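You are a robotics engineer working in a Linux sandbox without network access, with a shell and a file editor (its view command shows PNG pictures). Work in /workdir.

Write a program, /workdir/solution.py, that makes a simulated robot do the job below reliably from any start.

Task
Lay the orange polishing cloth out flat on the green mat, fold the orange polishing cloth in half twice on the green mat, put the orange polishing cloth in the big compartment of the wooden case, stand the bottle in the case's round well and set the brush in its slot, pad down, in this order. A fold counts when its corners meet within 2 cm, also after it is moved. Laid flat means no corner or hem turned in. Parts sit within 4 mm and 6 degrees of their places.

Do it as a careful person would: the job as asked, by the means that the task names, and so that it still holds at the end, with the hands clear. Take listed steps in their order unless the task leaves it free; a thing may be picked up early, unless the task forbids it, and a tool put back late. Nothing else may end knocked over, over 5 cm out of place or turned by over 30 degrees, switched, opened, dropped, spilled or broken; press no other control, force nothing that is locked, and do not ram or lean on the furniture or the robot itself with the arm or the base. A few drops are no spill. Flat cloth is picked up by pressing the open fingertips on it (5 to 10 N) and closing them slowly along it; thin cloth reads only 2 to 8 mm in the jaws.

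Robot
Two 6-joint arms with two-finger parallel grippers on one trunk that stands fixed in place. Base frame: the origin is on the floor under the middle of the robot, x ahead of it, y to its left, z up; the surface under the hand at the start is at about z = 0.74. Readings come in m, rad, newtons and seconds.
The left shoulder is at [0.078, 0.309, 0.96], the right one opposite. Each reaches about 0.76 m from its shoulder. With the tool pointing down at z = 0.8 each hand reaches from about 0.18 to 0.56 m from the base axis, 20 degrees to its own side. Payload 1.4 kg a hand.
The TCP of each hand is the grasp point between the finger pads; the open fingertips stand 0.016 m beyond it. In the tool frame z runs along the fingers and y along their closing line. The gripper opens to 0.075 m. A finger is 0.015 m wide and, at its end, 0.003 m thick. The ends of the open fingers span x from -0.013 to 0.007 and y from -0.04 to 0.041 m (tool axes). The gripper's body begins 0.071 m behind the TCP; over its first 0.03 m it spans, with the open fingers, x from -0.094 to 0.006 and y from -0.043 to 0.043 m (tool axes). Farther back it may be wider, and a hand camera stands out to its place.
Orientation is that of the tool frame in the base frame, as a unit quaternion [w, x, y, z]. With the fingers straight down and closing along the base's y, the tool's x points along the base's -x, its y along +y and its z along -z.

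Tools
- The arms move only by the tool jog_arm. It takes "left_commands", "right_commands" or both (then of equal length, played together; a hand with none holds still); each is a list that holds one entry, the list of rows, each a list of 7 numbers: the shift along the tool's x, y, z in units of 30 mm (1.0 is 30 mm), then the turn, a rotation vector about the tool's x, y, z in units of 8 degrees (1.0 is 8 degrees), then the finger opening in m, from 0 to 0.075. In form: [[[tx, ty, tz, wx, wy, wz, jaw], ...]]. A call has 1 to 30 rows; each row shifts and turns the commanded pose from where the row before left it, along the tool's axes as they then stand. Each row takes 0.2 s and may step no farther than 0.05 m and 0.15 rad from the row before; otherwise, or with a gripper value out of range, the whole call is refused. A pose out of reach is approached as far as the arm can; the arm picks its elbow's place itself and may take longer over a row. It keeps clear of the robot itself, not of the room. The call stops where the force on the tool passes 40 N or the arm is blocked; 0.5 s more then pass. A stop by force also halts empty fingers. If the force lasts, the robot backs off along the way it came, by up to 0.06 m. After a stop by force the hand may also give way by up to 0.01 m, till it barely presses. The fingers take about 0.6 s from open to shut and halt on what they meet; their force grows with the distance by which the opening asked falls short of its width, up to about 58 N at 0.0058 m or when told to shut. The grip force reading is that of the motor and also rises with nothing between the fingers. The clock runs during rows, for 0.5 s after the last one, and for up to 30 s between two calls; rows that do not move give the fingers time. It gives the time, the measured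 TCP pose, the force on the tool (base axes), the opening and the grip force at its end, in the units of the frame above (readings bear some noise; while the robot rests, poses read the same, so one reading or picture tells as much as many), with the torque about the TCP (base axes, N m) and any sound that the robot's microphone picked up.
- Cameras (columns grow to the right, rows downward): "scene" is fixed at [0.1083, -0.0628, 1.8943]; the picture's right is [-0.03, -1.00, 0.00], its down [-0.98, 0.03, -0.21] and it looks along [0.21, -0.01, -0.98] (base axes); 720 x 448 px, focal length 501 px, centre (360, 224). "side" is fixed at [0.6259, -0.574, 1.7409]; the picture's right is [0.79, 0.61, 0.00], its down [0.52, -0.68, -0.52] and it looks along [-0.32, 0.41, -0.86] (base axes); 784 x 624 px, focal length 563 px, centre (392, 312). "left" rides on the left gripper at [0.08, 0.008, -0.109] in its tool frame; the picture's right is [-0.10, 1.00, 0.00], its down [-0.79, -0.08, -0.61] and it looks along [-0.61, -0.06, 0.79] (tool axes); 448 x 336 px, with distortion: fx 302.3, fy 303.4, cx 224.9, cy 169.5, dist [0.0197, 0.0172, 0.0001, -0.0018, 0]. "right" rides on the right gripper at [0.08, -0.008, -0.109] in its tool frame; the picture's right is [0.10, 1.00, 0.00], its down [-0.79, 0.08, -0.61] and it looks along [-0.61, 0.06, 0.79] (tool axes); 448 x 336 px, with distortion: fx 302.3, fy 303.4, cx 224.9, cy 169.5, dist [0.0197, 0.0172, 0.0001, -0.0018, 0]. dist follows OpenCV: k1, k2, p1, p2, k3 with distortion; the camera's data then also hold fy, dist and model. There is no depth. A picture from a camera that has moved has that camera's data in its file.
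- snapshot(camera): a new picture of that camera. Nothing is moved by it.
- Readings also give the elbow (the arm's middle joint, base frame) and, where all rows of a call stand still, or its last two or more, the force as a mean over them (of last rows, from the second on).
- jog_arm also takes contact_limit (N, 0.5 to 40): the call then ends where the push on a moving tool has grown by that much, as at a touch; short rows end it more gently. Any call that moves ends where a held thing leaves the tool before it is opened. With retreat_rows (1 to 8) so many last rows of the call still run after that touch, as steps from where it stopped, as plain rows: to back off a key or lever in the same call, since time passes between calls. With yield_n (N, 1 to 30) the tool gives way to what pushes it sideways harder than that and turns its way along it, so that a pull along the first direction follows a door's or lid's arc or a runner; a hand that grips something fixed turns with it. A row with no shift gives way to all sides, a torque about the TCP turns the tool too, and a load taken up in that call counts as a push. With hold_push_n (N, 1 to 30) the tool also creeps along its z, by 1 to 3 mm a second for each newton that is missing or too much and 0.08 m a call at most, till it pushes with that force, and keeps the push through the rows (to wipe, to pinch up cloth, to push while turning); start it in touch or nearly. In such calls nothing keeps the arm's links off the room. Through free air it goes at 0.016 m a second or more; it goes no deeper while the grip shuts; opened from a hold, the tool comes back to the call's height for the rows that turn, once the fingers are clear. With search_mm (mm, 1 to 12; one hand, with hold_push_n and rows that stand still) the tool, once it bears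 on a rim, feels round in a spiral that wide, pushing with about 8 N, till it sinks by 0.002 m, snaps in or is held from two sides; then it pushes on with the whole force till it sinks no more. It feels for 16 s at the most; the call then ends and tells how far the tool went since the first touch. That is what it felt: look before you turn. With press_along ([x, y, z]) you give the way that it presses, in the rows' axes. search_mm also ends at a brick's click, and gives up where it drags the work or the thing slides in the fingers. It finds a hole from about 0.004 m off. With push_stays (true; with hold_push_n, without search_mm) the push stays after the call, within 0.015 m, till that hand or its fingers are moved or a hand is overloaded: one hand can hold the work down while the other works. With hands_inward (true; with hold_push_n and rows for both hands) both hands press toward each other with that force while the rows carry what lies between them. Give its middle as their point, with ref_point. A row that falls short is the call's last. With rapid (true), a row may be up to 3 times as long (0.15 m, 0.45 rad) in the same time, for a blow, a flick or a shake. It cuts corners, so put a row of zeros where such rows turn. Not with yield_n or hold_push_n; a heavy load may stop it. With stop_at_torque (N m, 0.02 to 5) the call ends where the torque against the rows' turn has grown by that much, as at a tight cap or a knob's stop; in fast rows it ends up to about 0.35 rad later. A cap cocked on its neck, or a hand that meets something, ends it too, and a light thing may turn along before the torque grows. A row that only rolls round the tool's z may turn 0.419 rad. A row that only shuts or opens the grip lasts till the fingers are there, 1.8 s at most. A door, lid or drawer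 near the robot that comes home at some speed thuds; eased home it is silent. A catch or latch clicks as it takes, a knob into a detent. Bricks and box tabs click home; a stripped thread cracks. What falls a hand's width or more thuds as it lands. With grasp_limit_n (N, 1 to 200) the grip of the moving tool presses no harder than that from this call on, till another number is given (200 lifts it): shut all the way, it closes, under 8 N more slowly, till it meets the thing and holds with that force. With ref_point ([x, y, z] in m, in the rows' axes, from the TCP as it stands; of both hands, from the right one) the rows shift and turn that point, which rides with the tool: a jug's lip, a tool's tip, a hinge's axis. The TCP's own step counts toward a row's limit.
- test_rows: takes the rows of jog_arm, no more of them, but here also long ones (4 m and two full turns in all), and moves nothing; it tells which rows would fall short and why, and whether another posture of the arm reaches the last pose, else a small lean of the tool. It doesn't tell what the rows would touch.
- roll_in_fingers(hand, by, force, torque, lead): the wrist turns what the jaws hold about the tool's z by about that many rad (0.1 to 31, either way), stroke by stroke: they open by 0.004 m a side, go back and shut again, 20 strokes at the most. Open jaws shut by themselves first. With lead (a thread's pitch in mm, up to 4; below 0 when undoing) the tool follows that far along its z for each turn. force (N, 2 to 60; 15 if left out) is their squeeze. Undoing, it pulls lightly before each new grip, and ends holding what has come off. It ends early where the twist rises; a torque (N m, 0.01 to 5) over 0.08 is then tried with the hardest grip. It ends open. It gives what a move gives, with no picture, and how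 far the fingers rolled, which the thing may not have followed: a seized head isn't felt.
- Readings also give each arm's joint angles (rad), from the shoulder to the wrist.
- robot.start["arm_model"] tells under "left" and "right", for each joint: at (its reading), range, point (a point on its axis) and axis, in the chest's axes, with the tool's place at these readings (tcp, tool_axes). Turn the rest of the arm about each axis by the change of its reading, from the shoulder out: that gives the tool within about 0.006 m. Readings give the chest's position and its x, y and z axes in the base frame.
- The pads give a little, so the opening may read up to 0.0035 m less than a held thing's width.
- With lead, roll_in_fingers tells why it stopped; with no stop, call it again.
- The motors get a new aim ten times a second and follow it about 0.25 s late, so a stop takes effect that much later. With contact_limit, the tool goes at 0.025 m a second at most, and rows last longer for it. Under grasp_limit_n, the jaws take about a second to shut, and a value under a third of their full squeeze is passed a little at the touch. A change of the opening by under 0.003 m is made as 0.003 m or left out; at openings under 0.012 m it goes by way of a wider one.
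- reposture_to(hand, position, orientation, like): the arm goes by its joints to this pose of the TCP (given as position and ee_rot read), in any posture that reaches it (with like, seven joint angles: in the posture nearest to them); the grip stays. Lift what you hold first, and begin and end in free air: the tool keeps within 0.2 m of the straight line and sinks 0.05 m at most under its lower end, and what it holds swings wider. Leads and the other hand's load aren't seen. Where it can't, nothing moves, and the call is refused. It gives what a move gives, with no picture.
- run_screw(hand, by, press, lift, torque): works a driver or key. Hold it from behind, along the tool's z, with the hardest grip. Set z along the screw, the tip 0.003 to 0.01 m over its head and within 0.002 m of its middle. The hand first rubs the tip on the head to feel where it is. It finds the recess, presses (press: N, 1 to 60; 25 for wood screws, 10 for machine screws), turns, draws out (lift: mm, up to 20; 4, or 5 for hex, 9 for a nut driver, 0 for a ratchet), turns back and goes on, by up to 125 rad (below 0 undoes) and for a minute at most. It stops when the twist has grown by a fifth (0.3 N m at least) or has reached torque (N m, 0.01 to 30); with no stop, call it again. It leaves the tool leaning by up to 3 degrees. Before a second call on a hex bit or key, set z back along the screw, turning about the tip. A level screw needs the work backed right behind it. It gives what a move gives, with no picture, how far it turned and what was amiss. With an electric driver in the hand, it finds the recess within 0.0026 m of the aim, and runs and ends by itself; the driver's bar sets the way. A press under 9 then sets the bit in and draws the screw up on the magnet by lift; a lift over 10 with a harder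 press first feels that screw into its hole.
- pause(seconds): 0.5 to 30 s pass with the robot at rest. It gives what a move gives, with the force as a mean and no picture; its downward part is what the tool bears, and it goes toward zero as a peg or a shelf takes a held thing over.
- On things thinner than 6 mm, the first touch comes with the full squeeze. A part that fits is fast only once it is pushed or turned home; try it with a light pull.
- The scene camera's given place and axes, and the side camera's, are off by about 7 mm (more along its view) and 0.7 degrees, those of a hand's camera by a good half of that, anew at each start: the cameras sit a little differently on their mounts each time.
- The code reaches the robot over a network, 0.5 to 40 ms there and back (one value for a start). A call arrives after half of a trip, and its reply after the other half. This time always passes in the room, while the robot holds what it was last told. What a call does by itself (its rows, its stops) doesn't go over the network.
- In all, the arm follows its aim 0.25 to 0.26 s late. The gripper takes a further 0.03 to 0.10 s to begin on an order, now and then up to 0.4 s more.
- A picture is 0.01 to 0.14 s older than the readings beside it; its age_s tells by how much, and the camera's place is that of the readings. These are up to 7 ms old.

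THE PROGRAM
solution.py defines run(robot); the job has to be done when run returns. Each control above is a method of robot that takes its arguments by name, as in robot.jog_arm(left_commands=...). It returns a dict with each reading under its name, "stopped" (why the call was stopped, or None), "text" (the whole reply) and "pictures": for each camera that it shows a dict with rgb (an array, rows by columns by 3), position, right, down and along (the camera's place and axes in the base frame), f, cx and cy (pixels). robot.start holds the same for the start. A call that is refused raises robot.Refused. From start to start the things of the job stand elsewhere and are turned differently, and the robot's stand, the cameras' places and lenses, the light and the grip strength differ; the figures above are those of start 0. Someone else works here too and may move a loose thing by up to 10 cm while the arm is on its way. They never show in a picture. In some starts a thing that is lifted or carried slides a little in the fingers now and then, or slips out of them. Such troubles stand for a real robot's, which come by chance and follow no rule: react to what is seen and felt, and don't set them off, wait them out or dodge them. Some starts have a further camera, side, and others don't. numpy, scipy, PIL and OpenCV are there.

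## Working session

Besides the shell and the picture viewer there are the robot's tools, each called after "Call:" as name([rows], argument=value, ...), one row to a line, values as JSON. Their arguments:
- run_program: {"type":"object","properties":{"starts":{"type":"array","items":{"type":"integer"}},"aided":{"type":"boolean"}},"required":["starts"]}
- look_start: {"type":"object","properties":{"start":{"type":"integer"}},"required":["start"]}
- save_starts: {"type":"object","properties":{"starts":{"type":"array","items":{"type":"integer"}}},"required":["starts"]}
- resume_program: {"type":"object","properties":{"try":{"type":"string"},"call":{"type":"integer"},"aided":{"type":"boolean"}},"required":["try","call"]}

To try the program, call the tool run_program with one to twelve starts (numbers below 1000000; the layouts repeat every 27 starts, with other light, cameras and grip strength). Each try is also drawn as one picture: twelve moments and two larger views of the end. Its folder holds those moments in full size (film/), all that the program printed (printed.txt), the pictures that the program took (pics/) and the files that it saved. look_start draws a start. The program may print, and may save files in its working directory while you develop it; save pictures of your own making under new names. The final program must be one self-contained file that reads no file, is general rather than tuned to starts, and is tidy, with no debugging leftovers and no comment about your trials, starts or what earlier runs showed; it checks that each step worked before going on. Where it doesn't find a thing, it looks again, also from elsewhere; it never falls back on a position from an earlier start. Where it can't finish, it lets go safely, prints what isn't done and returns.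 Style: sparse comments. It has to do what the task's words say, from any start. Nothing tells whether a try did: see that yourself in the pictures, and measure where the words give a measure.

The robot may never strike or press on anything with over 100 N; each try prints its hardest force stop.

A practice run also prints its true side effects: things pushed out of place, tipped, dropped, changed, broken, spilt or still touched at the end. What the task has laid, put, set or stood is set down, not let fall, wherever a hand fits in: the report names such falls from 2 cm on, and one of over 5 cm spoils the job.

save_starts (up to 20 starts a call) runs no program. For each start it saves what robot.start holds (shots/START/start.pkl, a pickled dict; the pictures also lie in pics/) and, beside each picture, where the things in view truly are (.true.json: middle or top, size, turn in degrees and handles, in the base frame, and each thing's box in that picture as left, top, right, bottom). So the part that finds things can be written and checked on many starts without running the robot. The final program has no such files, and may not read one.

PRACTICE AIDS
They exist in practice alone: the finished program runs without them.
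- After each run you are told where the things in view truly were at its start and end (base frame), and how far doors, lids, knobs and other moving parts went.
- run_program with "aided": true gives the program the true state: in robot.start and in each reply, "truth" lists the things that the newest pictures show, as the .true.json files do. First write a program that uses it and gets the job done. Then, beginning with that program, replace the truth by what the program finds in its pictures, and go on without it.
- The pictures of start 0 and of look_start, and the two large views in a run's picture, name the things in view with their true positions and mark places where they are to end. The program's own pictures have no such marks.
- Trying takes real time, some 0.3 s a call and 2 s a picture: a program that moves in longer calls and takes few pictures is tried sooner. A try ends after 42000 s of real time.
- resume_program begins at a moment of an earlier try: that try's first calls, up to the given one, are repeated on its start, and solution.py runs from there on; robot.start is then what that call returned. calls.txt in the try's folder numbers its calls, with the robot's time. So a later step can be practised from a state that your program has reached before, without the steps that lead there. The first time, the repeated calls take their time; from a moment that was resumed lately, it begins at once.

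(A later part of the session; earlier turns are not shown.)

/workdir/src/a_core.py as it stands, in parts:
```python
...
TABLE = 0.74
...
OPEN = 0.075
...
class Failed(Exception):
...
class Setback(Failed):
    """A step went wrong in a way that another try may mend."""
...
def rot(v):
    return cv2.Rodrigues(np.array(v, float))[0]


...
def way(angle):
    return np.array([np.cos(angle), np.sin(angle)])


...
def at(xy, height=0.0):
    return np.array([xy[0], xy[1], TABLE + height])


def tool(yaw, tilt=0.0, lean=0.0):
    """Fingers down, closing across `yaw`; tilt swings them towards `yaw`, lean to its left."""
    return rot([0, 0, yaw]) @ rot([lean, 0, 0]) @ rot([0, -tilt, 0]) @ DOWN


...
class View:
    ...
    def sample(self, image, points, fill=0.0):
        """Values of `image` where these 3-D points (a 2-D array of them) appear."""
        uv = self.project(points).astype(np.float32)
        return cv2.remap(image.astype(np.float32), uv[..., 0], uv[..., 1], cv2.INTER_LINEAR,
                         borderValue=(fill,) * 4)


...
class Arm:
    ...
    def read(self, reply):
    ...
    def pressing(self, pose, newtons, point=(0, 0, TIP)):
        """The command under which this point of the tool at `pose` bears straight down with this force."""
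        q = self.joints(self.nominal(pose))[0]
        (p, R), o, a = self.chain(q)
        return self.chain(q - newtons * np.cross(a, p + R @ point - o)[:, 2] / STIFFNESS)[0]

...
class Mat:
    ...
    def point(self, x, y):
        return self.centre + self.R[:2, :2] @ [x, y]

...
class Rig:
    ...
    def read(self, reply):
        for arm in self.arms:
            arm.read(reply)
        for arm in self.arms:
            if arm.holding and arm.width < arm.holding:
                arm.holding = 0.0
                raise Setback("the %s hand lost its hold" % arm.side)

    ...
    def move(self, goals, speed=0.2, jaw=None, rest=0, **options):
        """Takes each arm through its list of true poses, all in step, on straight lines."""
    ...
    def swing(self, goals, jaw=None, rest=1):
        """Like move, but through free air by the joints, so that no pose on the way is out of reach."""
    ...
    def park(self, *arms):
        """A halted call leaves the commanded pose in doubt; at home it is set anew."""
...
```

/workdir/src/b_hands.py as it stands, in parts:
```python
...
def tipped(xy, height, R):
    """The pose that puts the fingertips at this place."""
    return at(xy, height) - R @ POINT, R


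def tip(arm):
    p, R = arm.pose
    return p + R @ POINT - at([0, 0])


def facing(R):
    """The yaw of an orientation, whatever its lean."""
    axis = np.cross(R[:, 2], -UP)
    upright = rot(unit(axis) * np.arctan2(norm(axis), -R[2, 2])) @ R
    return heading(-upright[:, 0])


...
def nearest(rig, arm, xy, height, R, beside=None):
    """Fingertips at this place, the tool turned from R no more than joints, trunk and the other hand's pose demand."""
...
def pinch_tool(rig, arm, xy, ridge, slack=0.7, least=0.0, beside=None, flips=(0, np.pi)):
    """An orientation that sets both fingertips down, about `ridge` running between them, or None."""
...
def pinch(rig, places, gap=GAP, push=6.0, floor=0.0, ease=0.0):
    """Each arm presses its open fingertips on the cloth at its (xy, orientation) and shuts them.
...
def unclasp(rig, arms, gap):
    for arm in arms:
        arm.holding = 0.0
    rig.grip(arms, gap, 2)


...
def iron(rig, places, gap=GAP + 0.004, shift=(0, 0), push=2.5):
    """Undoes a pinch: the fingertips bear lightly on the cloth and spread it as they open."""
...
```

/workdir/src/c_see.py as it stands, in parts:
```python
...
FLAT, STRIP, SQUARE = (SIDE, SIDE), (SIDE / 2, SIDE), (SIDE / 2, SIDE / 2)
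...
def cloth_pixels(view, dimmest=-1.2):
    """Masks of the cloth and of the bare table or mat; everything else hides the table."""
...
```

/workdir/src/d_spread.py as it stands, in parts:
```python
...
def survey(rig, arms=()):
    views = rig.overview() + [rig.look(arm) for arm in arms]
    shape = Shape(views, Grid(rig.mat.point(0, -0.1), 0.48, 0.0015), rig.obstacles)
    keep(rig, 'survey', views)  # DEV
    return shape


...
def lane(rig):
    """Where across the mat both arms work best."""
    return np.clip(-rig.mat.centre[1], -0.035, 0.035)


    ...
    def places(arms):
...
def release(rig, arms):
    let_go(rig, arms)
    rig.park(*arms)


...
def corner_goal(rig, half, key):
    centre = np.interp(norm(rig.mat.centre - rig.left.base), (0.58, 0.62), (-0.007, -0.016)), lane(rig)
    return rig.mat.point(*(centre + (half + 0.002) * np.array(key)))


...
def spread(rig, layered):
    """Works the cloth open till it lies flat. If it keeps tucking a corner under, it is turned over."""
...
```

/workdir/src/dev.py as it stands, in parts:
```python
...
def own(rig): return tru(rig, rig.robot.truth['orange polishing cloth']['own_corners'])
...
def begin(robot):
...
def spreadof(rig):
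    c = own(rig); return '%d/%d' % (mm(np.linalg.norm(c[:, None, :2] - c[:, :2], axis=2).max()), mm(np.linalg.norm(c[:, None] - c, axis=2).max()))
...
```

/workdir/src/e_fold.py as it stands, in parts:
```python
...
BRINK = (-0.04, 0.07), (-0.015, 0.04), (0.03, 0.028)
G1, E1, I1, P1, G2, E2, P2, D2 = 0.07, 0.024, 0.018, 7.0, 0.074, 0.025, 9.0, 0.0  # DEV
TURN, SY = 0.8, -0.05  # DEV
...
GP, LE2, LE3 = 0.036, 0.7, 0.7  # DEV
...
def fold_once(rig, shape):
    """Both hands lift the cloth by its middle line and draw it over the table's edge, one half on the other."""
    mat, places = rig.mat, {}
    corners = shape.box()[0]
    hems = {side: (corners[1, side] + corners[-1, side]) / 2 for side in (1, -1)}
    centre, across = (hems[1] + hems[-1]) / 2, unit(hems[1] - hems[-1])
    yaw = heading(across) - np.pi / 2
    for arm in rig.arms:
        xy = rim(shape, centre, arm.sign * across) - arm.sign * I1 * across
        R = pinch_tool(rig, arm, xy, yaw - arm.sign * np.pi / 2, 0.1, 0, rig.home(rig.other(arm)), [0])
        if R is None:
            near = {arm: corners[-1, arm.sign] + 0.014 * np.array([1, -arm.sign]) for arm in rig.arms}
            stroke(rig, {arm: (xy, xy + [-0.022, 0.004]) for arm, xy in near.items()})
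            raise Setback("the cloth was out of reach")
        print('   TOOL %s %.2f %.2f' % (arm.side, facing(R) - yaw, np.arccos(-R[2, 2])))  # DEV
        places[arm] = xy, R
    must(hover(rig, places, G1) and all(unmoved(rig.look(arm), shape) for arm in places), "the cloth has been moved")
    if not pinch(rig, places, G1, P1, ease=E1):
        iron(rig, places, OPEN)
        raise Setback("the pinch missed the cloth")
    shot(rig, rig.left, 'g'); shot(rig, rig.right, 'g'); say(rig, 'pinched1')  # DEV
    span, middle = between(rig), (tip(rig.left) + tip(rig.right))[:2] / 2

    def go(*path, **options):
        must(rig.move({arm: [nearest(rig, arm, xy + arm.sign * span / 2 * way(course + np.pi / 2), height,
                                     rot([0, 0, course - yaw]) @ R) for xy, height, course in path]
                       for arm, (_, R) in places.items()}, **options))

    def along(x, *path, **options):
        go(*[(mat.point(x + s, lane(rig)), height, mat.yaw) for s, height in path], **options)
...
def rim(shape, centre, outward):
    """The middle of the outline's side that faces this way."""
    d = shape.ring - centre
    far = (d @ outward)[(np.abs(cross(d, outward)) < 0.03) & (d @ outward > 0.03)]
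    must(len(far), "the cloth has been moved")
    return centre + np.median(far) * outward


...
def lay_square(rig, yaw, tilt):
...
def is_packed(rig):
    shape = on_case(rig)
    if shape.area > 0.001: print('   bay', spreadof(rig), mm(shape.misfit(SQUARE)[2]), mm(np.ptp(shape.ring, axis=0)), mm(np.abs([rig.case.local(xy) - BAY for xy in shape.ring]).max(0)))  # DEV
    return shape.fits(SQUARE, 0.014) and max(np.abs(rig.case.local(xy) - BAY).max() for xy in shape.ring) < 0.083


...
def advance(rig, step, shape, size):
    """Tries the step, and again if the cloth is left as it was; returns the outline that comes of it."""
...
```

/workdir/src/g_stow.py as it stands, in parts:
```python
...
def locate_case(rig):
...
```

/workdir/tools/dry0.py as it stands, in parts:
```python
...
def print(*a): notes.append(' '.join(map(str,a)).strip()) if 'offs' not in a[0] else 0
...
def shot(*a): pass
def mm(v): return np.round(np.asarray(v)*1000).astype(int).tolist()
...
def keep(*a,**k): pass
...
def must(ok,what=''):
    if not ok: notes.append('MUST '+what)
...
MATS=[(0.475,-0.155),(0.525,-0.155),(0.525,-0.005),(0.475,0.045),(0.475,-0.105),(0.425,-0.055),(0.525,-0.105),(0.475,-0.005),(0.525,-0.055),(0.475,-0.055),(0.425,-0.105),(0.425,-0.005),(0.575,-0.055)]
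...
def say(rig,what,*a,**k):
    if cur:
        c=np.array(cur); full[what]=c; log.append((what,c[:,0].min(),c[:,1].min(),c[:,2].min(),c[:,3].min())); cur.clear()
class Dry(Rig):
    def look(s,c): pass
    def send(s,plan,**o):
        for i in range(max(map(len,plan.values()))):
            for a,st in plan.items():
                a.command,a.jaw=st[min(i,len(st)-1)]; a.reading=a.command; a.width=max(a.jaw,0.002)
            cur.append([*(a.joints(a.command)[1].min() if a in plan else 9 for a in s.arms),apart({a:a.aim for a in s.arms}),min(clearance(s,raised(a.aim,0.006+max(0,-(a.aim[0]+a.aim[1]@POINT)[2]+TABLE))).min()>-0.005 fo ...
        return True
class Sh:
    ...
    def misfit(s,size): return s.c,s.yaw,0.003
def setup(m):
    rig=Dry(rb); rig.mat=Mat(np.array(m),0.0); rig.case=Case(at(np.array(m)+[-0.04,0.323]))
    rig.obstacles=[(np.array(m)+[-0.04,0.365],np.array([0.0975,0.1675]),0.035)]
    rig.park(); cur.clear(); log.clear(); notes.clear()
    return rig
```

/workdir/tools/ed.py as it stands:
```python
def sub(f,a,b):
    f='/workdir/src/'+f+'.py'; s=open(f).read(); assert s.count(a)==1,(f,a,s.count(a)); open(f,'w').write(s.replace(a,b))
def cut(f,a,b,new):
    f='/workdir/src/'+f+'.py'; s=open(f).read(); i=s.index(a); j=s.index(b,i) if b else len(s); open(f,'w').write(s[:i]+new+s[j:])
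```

View /workdir/view/t.png

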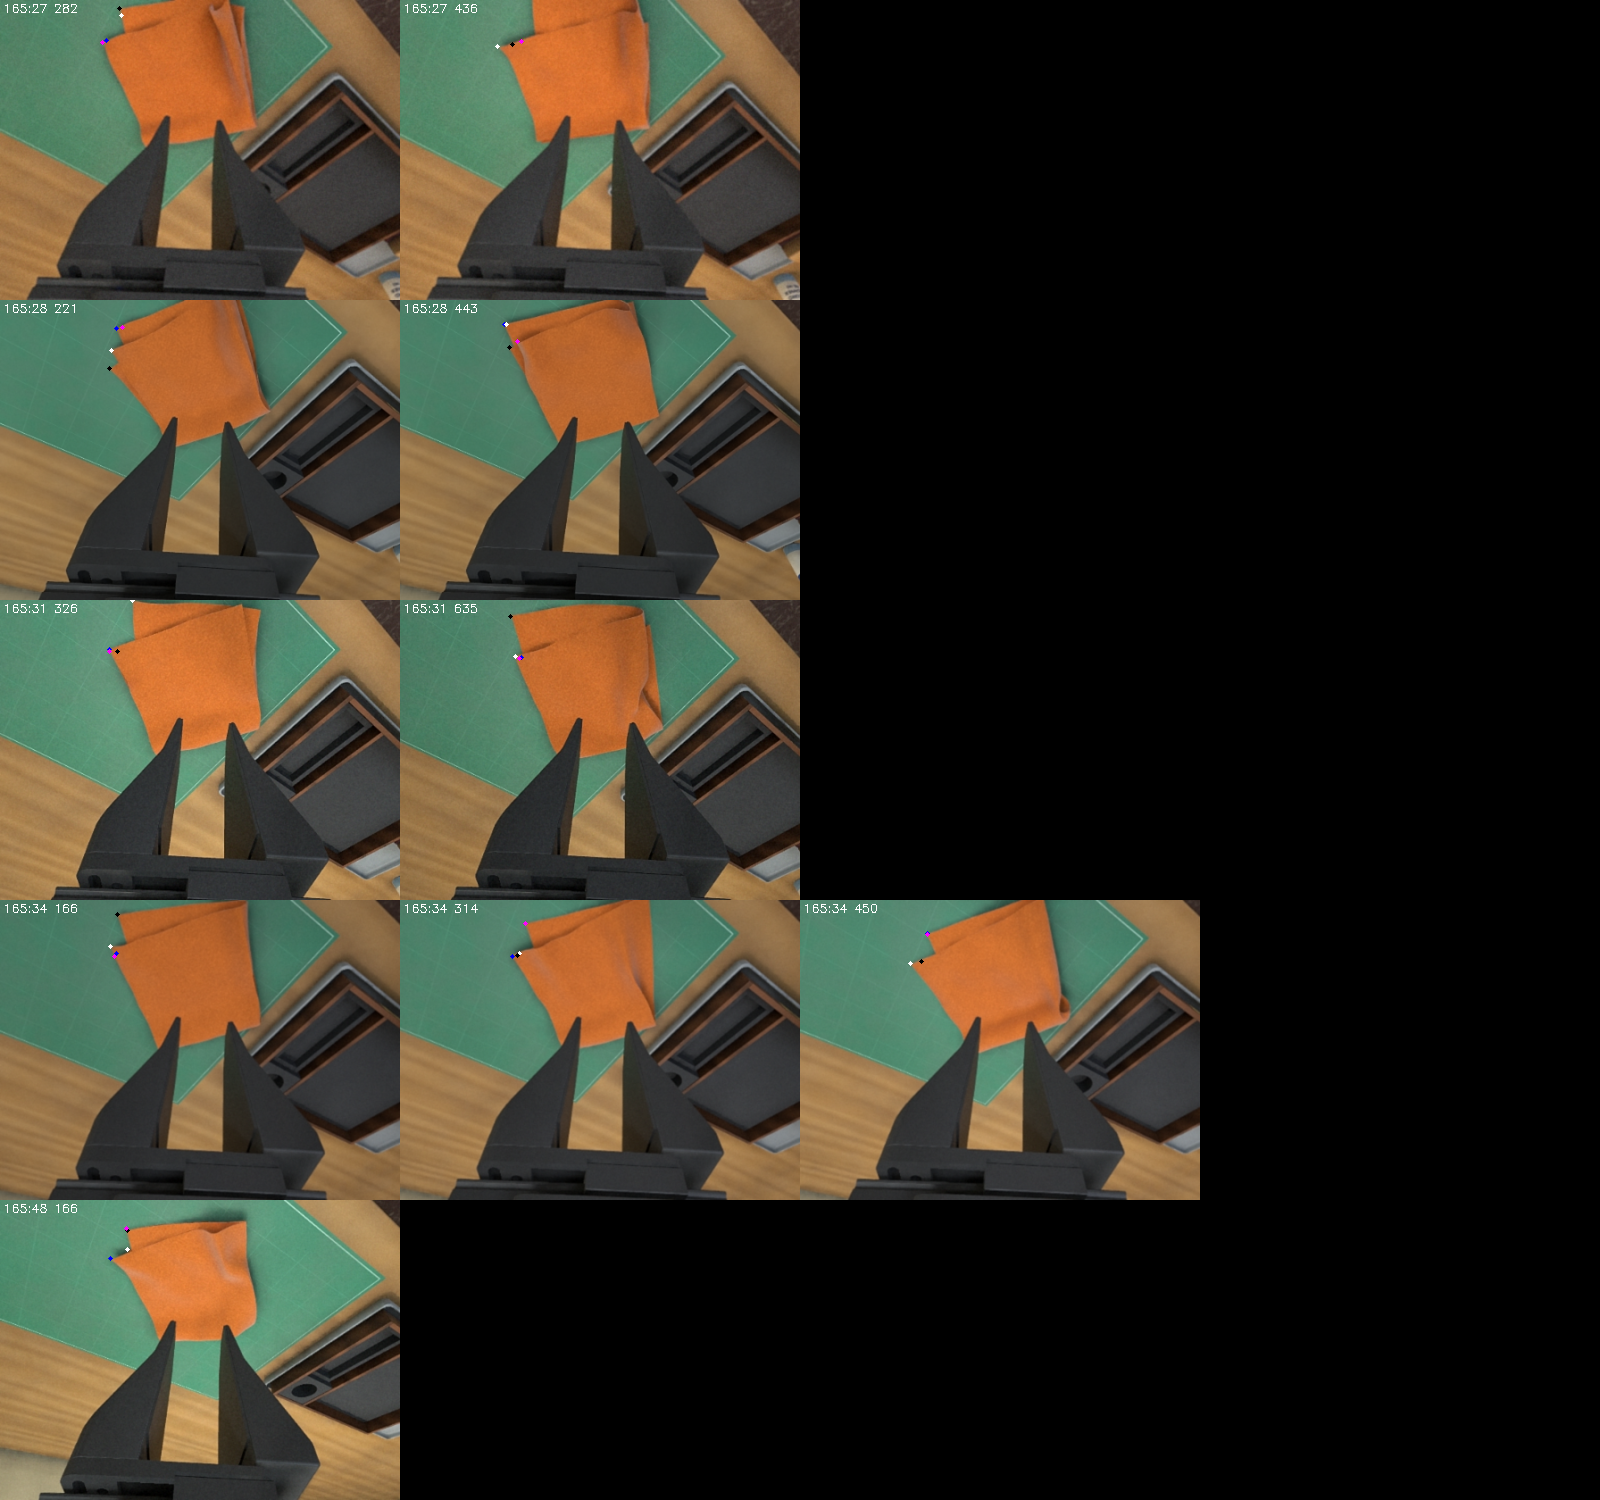

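```bash
cd /workdir && python3 tools/story.py '149_*' '133_*' '141_*' '143_*' '128_*' | grep -oE "^[0-9]+_start[0-9]+|(once|twice|pack)@[0-9]+\(fit[0-9-]+ gap[0-9]+\)|wedge[0-9]+| L[0-9]+| R[0-9]+" | tr '\n' ' ' | sed -E 's/ ([0-9]+_start)/\n\1/g; s/  / /g'; echo; sed -n '/^def fold_twice/,/^def lead/p' src_bak_161/e_fold.py | grep -v DEV; sed -n '/^def fold_once/,/^def rim/p' src_bak_161/e_fold.py | grep -v DEV;  grep -A3 '^def ' src/old_fold.py | grep -E '^def|"""'
```

```text
149_start2 once@231(fit9 gap16) L17 L70 R22 twice@266(fit9 gap29) wedge17 pack@286(fit119 gap143) once@461(fit8 gap12) L19 R24 twice@491(fit4 gap12) wedge31 pack@511(fit121 gap12)
149_start4 once@298(fit7 gap41) L23 R26 twice@328(fit10 gap44) wedge23 pack@348(fit- gap33) once@501(fit69 gap253) once@533(fit69 gap251) once@549(fit68 gap253) once@565(fit69 gap254)
149_start7
149_start9 once@288(fit10 gap46) L17 L20 R26 twice@324(fit16 gap50) once@494(fit11 gap40) L20 R26 twice@525(fit9 gap57) wedge23 pack@545(fit- gap40)
149_start12 once@164(fit10 gap15) L0 L0 L0 twice@189(fit66 gap227) once@286(fit11 gap26) L0 L18 R24 twice@323(fit7 gap28) wedge39 pack@343(fit63 gap26) once@439(fit8 gap14) L18 R24 twice@470(fit9 gap27) wedge15 pack@490(fit142 gap130)
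149_start14 once@309(fit9 gap7) L26 R26 twice@339(fit5 gap15) wedge26 pack@359(fit119 gap15)
149_start16 once@254(fit5 gap5) L0 L0 L0 twice@279(fit72 gap250) L0 L19 R30 twice@314(fit11 gap37) wedge22 pack@334(fit- gap65) once@605(fit4 gap3) L19 R26
149_start21 once@173(fit66 gap248) once@205(fit68 gap246) once@237(fit67 gap247) once@269(fit66 gap245) once@301(fit68 gap248) once@333(fit67 gap244) once@365(fit68 gap245) once@397(fit69 gap248) once@429(fit68 gap247) once@461(fit67 gap250)
133_start5 once@269(fit7 gap12) L23 R29 twice@298(fit4 gap12) wedge25 pack@314(fit- gap12)
141_start0 L19 R27 twice@173(fit7 gap10)
143_start8 L22 R25 twice@202(fit5 gap16)
128_start0 once@133(fit4 gap5) L486 twice@161(fit6 gap35) wedge30 once@309(fit6 gap9) L490 twice@337(fit38 gap155)
128_start1 once@133(fit9 gap11) L488 twice@161(fit5 gap14) wedge31 wedge27 pack@198(fit- gap12)
128_start3 once@162(fit6 gap7) L486 twice@190(fit6 gap14) wedge24 wedge22 pack@227(fit- gap27)
128_start5 once@261(fit5 gap10) L503 twice@289(fit5 gap48) wedge30
128_start8 once@159(fit4 gap5) L490 once@453(fit68 gap251) once@475(fit4 gap9) L484
128_start10 once@221(fit9 gap15) L486 twice@249(fit38 gap83) once@517(fit13 gap23)
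128_start20 once@291(fit9 gap27) L484 twice@319(fit15 gap46) wedge28
128_start21 once@189(fit17 gap38) once@493(fit68 gap240) once@525(fit68 gap243) once@557(fit67 gap242) once@589(fit65 gap249) once@612(fit68 gap251) 
def fold_twice(rig, shape):
    """The left hand lifts the middle of the strip's crease and the right one starts an arch at the hems. It then
    shuts on the ridge between the two, lifts it and lays half on half."""
    left, right = rig.arms
    centre, yaw, _ = shape.misfit(STRIP)
    across = way(yaw + np.pi / 2)

    def place(arm, shape):
        xy = rim(shape, centre, arm.sign * across) - arm.sign * (INSET if arm is right else IC) * across
        tools = [tool(yaw - arm.sign * np.pi / 2, tilt) for tilt in np.arange(0.6, 0.29, -0.02)]
        return xy, next((R for R in tools if clear(rig, tipped(xy, 0, R))), tools[-1])

    def bear(*steps):
        must(rig.send({arm: [(arm.pressing(tipped(xy, 0, R), push), jaw) for push, jaw in own]
                       for (arm, (xy, R)), own in zip(places.items(), steps) if own}))

    places = {arm: place(arm, shape) for arm in rig.arms}
    must(all(arm.margin(tipped(xy, 0, R)) > 0.02 for arm, (xy, R) in places.items()), "the cloth is out of reach")
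    left.jaw, right.jaw = G2, GL
    must(rig.swing({arm: tipped(xy, 0.04, R) for arm, (xy, R) in places.items()}))
    view = rig.look(right)
    must(unmoved(view, shape), "the cloth has been moved")
    places[right] = place(right, Shape([view], Grid(places[right][0], 0.06, 0.0005)))
    crease = places[left][0]
    must(rig.move({arm: [tipped(xy, h, R) for h in (0.03, 0.012)] for arm, (xy, R) in places.items()}, speed=0.12))
    bear([], [(push, GL) for push in (0, 3, 6, 9)])
    for gap, arch in ((G2, GL), (G2, EL), (G2 + 0.01, EL)):
        bear([(push, gap) for push in (0, 2, 5, 7)], [])
        bear([(7, jaw) for jaw in np.linspace(gap, 0.014, 7)[1:]] + [(LIGHT, jaw) for jaw in (0.014, 0.014, 0.014, 0.007, 0)],
             [(9, jaw) for jaw in np.linspace(arch, EL, 7)[1:]])
        if left.width > FIRM:
            break
        rig.move({left: tipped(crease, 0.008, places[left][1])}, speed=0.08, jaw=gap, rest=3)
    rig.move({arm: tipped(xy, HL, R) for arm, (xy, R) in places.items()}, speed=0.08)
    must(not left.jaw and clasps(left), "the pinch missed the cloth")
    rig.grip([right], OPEN, 3)
    must(rig.move({left: nearest(rig, left, crease, H, tool(yaw - np.pi / 2, TR))}, speed=0.08))
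    must(rig.move({right: [tipped(crease - SPAN * across, height, tool(yaw + np.pi / 2, 0.65))
                           for height in (HL, HS)]}, speed=0.08))
    rig.grip([right], 0, 10)
    must(clasps(right), "the right hand missed the ridge")
    unclasp(rig, [left], 0.03)
    must(rig.move({left: [tipped(crease + s * across, height, left.aim[1])
                          for s, height in ((0.03, 0.075), (0.06, 0.12))]}, speed=0.1))
    rig.park(left)
    must(right.width > FIRM + 0.0004, "the right hand has caught one layer only")
    lay_square(rig, yaw)


def lead(rig, arm, origin, yaw, tilt, path, speed=0.1, rest=0):
def fold_once(rig, shape):
    """Both hands lift the cloth by its middle line, give it a quarter turn and lay one half on the other."""
    mat, places, beside = rig.mat, {}, rig.home(rig.right)
    corners = shape.box()[0]
    hems = {side: (corners[1, side] + corners[-1, side]) / 2 for side in (1, -1)}
    centre, across = (hems[1] + hems[-1]) / 2, unit(hems[1] - hems[-1])
    yaw = heading(across) - np.pi / 2
    for arm, inset, least in ((rig.left, IL, TL), (rig.right, 0.028, 0.0)):
        xy = rim(shape, centre, arm.sign * across) - arm.sign * inset * across
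        tools = (pinch_tool(rig, arm, xy, yaw - np.pi / 2, slack, least, beside, [0]) for slack in (0.3, 0.5))
        R = next((R for R in tools if R is not None), None)
        must(R is not None, "the cloth is out of reach")
        places[arm], arm.body, beside = (xy, R), wrap(yaw - facing(R)), tipped(xy, 0, R)
    must(hover(rig, places, GAP) and all(unmoved(rig.look(arm), shape) for arm in places), "the cloth has been moved")
    pinch_middle(rig, places, G1, G1 - 0.027)
    span, middle = between(rig), (tip(rig.left) + tip(rig.right))[:2] / 2

    def go(*path, **options):
        goals = {arm: [] for arm in rig.arms}
        for xy, height, course in path:
            pose, half = None, span / 2 + 0.003 * (height < 0.025)
            for arm in (rig.right, rig.left):
                pose = nearest(rig, arm, xy + arm.sign * half * way(course + np.pi / 2), height,
                               rot([0, 0, course - yaw]) @ places[arm][1], pose)
                goals[arm].append(pose)
        must(rig.move(goals, **options))

    x, y = np.clip(mat.local([0.45, CY]), (-0.024, -0.05), (0.0, 0.12))
    pivot, leftward = mat.point(x - BEND, y - 0.11 - RUN), mat.yaw + np.pi / 2
    brink, crease = mat.point(rig.edge, y - 0.11 - RUN - BEND), mat.point(x, y)
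    go((middle, 0.06, yaw), (middle, 0.15, yaw), speed=0.1) if not STAGES else 0
    go(*[(xy, 0.15, mat.yaw) for xy in np.linspace(middle, brink - 0.045 * way(mat.yaw), 9)[1:]], rest=2)
    go(*[(brink + s * way(mat.yaw), height, mat.yaw) for s, height in BRINK],
       *[(pivot + BEND * way(course - np.pi / 2) + TRAIL * way(course), HB, course)
         for course in np.linspace(mat.yaw, leftward, 14)],
       (crease - 0.02 * way(leftward), 0.022, leftward), (crease, 0.008, leftward), speed=0.12, rest=1)
    unclasp(rig, rig.arms, 0.02)
    go((crease + 0.03 * way(leftward), 0.01, leftward), (crease + 0.035 * way(leftward), 0.05, leftward), speed=0.08)
    for arm in rig.arms:
        back_off(rig, [arm])
        rig.park(arm)


def rim(shape, centre, outward):
def unmoved(rig, arm, shape):
    """Whether the hand's camera still finds the cloth where the survey did."""
def gather(rig, shape, spots, yaw, ridge, gap, push, least=0.0, floor=0.0):
    """Pinches up a ridge of the cloth at each arm's spot; `yaw` is the cloth's own."""
def fold_once(rig, shape):
    """Both hands lift the cloth by its middle line and lay it down with one half on the other."""
def tunnel(rig, shape, xy, ridge):
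    """Draws both layers of a hem up into an arch under which a finger fits."""
def scoop(rig, xy, ahead, depth, gap):
    """Slides the left hand's lower finger under an edge and shuts the hand on it."""
def convey(rig, path, yaw, speed=0.12):
    """Takes the left fingertips through (xy, height, lean), the hand leaning to the left at least that much."""
def fold_twice(rig, shape):
    """The left hand takes the strip's left end by its faces and lays it on the right end."""
def pack(rig, shape):
    """Takes the folded cloth by its crease and draws it over the case's wall into the big compartment."""
```

```bash
cd /workdir && python3 - <<'EOF'
exec(open('tools/ed.py').read())
sub('e_fold',"0.07, 0.024, 0.018, 7.0, 0.074, 0.025, 9.0, 0.0","0.046, 0.019, 0.02, 6.0, 0.046, 0.019, 9.0, 0.0")
sub('e_fold',"np.pi / 2, 0.1, 0, rig.home","np.pi / 2, 0.1, 0.25, rig.home")
sub('e_fold',"""    if not pinch(rig, places, G1, P1, ease=E1):
        iron(rig, places, OPEN)
        raise Setback("the pinch missed the cloth")
    shot(rig, rig.left, 'g'); shot(rig, rig.right, 'g'); say(rig, 'pinched1')  # DEV
""","""    if not (pinch(rig, places, G1, P1, ease=E1) and halved(rig, places)) or TRIAL:
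        iron(rig, places)
        raise Setback("the pinch missed the middle")
    say(rig, 'pinched1')  # DEV
""")
sub('e_fold',"GP, LE2","TRIAL = False  # DEV\nGP, LE2")
sub('e_fold',"def fold_once(rig, shape):",'''def halved(rig, places):
    """Raises the ridge a little and tells whether the cloth then reaches equally far on both sides of each hand."""
    rig.move({arm: tipped(xy, 0.03, R) for arm, (xy, R) in places.items()}, speed=0.08, rest=1)
    spans = []
    for arm in places:
        view, grip, yaw = rig.look(arm), tip(arm)[:2], facing(arm.pose[1])
        for side in (1, -1):
            points = np.array([[at(grip + t * way(yaw) + s * way(yaw + side * np.pi / 2), 0.002)
                                for s in np.arange(0.07, 0.135, 0.001)] for t in np.arange(0, 0.025, 0.003)])
            spans.append(0.07 + 0.001 * np.median(view.sample(cloth_pixels(view)[0], points).sum(1)))
        keep(rig, 'tent', [view]); c = (own(rig)[:, :2] - grip) @ rot([0, 0, yaw])[:2, :2]; c = c[c[:, 0] < 0.1]; c = c[np.argsort(-c[:, 1])]; print('  [%d] tent' % rig.robot.n, arm.side[0], mm(spans[-2:]), 'true', mm(c[:, 1]), mm(c[:, 0]), 'w', mm(arm.width * 10))  # DEV
    return np.ptp(spans) < 0.012


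def fold_once(rig, shape):''')
EOF
cat > src/exp73.py <<'EOF'
def smooth(rig, centre, yaw):
    along = way(yaw + np.pi / 2)
    def pose(arm, s, h): return nearest(rig, arm, centre + 0.015 * way(yaw) + arm.sign * s * along, h, tool(yaw - arm.sign * np.pi / 2, np.interp(s, (0.05, 0.11), (0.6, 0.3))))
    s0, s1, push = 0.075, 0.108, 3
    must(rig.swing({b: pose(b, s0 + 0.03, 0.06) for b in rig.arms}, jaw=OPEN))
    must(rig.move({b: pose(b, s0, 0.012) for b in rig.arms}, speed=0.12))
    must(rig.send({b: [(b.pressing(pose(b, s0, 0), f), OPEN) for f in np.linspace(0, push, 3)] + [(b.pressing(pose(b, s, 0), push), OPEN) for s in np.linspace(s0, s1, 6)] for b in rig.arms}))
    must(rig.move({b: [pose(b, s1 + 0.003, 0.012), pose(b, s1 + 0.03, 0.06)] for b in rig.arms}, speed=0.12))
    rig.park()

def trial(rig, name, steps, last=False):
    shape = survey(rig); a = rig.right
    centre, yaw, mis = shape.misfit(STRIP)
    crease = rim(shape, centre, way(yaw))
    c0 = own(rig); order = np.lexsort((c0[:, 2], c0[:, 1] > centre[1]))
    print('V', name, 'misfit', mm(mis), str(mm((c0 - at(centre))[order, :2])).replace(' ', ''))
    if mis > 0.02: raise Failed('messy')
    for d, push, kind in steps:
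        xy = crease - d * way(yaw); R = pinch_tool(rig, a, xy, yaw, 0.1, flips=[0]); places = {a: (xy, R)}
        rig.swing({a: tipped(xy, 0.04, R)}, jaw=G2)
        if kind == 'push':
            rig.move({a: tipped(xy, 0.01, R)}, speed=0.12)
            P = lambda f, h=0: a.pressing(tipped(xy, h, R), f)
            rig.send({a: [(P(f), G2) for f in np.linspace(0, push, 4)] + [(P(push), g) for g in np.linspace(G2, E2, 6)[1:]] + [(P(0, 0.002), E2)] * 2 + [(P(0, 0.02), E2 + 0.004), (P(0, 0.04), G2)]})
        else:
            pinch(rig, places, G2, push, ease=E2)
        if kind == 'lift':
            rig.move({a: [tipped(xy, 0.04, R), tipped(xy, 0.008, R)]}, speed=0.1)
            print('    w', mm(a.width * 10))
            unclasp(rig, [a], 0.03); rig.move({a: tipped(xy, 0.04, R)}, speed=0.12)
        shot(rig, a, 'f'); checkpoint(rig)
        print('    [%d] %-5s' % (rig.robot.n, kind), str(mm((own(rig) - c0)[order, :2].T[::-1])).replace(' ', ''), 'top', mm(rig.robot.truth['orange polishing cloth']['top_z'] - TABLE), 'w', mm(a.width * 10))
    try: ok = halved(rig, places) and a.width > 0.002
    except Setback: ok = False
    if ok and last:
        lay_square(rig, yaw, np.arccos(min(1, -R[2, 2]))); release(rig, rig.arms); say(rig, 'SQUARE', True); print('SQ', spreadof(rig))
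        return True
    iron(rig, places, push=4)
    smooth(rig, centre, yaw)

def main(robot):
    global LIMIT, TRIAL
    LIMIT = 760
    rig = begin(robot); locate_case(rig)
    shape = spread(rig, False)
    for k in range(6):
        TRIAL = k < 1
        try: fold_once(rig, shape); break
        except Setback as e: print('  setback', e)
        release(rig, rig.arms); shape = survey(rig); print('  flat', mm(shape.misfit(FLAT)[2]))
    release(rig, rig.arms)
    V = dict(a=[(0.055, 9, 'grip')], b=[(0.01, 7, 'push'), (0.055, 9, 'grip')], c=[(0.01, 7, 'lift'), (0.055, 5, 'grip')], d=[(0.03, 9, 'grip')],
             e=[(0.01, 7, 'push'), (0.033, 5, 'push'), (0.058, 5, 'grip')], g=[(0.04, 3, 'grip')], h=[(0.015, 7, 'push'), (0.05, 2, 'grip')])
    names = list(V); k = int(rig.left.error[8] * 1e5) % len(names); names = names[k:] + names[:k]
    for i, n in enumerate(names + ['b', 'e', 'c']):
        if trial(rig, n, V[n], i >= len(names)): break
    advance(rig, pack, survey(rig), SQUARE)
    say(rig, 'PACKED %s %s' % (is_packed(rig), spreadof(rig)))
EOF
cat > tools/dry3.py <<'EOF'
exec(open('/workdir/tools/dry0.py').read())
exec(open('/workdir/src/exp73.py').read())
def halved(*a): return True
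def checkpoint(*a): pass
for m in MATS:
    rig=setup(m); rig.edge=-0.185
    c=corner_goal(rig,-0.002,(0,0))
    try: fold_once(rig,Sh(c,0,FLAT))
    except Setback: say(rig,'OOR'); fold_once(rig,Sh(c-[0.022,0],0,FLAT))
    release(rig,rig.arms); say(rig,'rel')
    c=rig.mat.point(np.clip(0.48-m[0],-0.02,0.1)-0.06,lane(rig))
    smooth(rig,c,0); say(rig,'sm')
    builtins.print(m,' '.join('%s %.2f/%d%s'%(w.strip()[:2],min(a,b),1000*c,'' if d else '!') for w,a,b,c,d in log),notes)
EOF
python3 tools/dry3.py
```

```text
(0.475, -0.155) pi 0.22/60 ha 0.12/60 do 0.21/60 re 0.12/60 sm 0.31/54 ['TOOL left -1.57 0.25', 'TOOL right 1.57 0.25']
(0.525, -0.155) pi 0.13/85 ha 0.12/85 do 0.28/85 re 0.12/85 sm 0.26/54 ['TOOL left -1.57 0.45', 'TOOL right 1.57 0.25']
(0.525, -0.005) pi 0.27/60 ha 0.12/60 do 0.49/60 re 0.06/60 sm 0.31/54 ['TOOL left -1.57 0.25', 'TOOL right 1.57 0.25']
(0.475, 0.045) pi 0.33/60 ha 0.35/60 do 0.62/60 re 0.14/60 sm 0.31/54 ['TOOL left -1.57 0.25', 'TOOL right 1.57 0.25']
(0.475, -0.105) pi 0.33/60 ha 0.15/60 do 0.42/60 re 0.08/60 sm 0.31/54 ['TOOL left -1.57 0.25', 'TOOL right 1.57 0.25']
(0.425, -0.055) pi 0.34/60 ha 0.50/60 do 0.57/60 re 0.11/60 sm 0.31/54 ['TOOL left -1.57 0.25', 'TOOL right 1.57 0.25']
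(0.525, -0.105) pi 0.10/60 ha 0.12/60 do 0.26/60 re 0.11/60 sm 0.31/54 ['TOOL left -1.57 0.25', 'TOOL right 1.57 0.25']
(0.475, -0.005) pi 0.33/60 ha 0.38/60 do 0.65/60 re 0.17/60 sm 0.31/54 ['TOOL left -1.57 0.25', 'TOOL right 1.57 0.25']
(0.525, -0.055) pi 0.22/60 ha 0.12/60 do 0.43/60 re 0.05/60 sm 0.31/54 ['TOOL left -1.57 0.25', 'TOOL right 1.57 0.25']
(0.475, -0.055) pi 0.33/60 ha 0.32/60 do 0.59/60 re 0.11/60 sm 0.31/54 ['TOOL left -1.57 0.25', 'TOOL right 1.57 0.25']
(0.425, -0.105) pi 0.34/60 ha 0.45/60 do 0.42/60 re 0.08/60 sm 0.31/54 ['TOOL left -1.57 0.25', 'TOOL right 1.57 0.25']
(0.425, -0.005) pi 0.34/60 ha 0.51/60 do 0.63/60 re 0.17/60 sm 0.31/54 ['TOOL left -1.57 0.25', 'TOOL right 1.57 0.25']
(0.575, -0.055) pi 0.09/98 ha 0.11/98 do 0.25/98 re 0.10/98 sm 0.29/54 ['TOOL left -1.47 0.45', 'TOOL right 1.57 0.35']
```

```bash
cd /workdir && ls && ls src* | head -60 && wc -l src/*.py | tail -30
```

```text
pics
runs
shots
solution.py
src
src_bak_060
src_bak_108
src_bak_127
src_bak_128
src_bak_136
src_bak_161
start0
tools
view
src:
a_core.py
b_hands.py
c_see.py
d_spread.py
dev.py
e_fold.py
exp1.py
exp10.py
exp11.py
exp12.py
exp13.py
exp14.py
exp15.py
exp16.py
exp17.py
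exp18.py
exp19.py
exp2.py
exp20.py
exp21.py
exp22.py
exp23.py
exp24.py
exp25.py
exp26.py
exp27.py
exp28.py
exp29.py
exp3.py
exp30.py
exp31.py
exp32.py
exp33.py
exp34.py
exp35.py
exp36.py
exp37.py
exp38.py
exp4.py
exp40.py
exp41.py
exp42.py
exp43.py
exp44.py
exp45.py
exp46.py
exp47.py
exp48.py
exp49.py
exp5.py
exp50.py
exp51.py
exp52.py
exp53.py
exp54.py
exp55.py
exp56.py
exp57.py
exp58.py
    10 src/exp55.py
    64 src/exp56.py
    13 src/exp57.py
    39 src/exp58.py
    25 src/exp59.py
    36 src/exp6.py
     9 src/exp60.py
    19 src/exp61.py
    29 src/exp62.py
    18 src/exp63.py
     5 src/exp64.py
    17 src/exp65.py
    22 src/exp66.py
    28 src/exp7.py
    58 src/exp70.py
    42 src/exp71.py
    10 src/exp72.py
    58 src/exp73.py
     5 src/exp8.py
    50 src/exp9.py
    49 src/exp_cal.py
   191 src/f_things.py
     4 src/full.py
   237 src/g_stow.py
    33 src/h_run.py
    31 src/k.py
    45 src/kin0.py
   167 src/old_fold.py
    54 src/x_util.py
  4483 total
```

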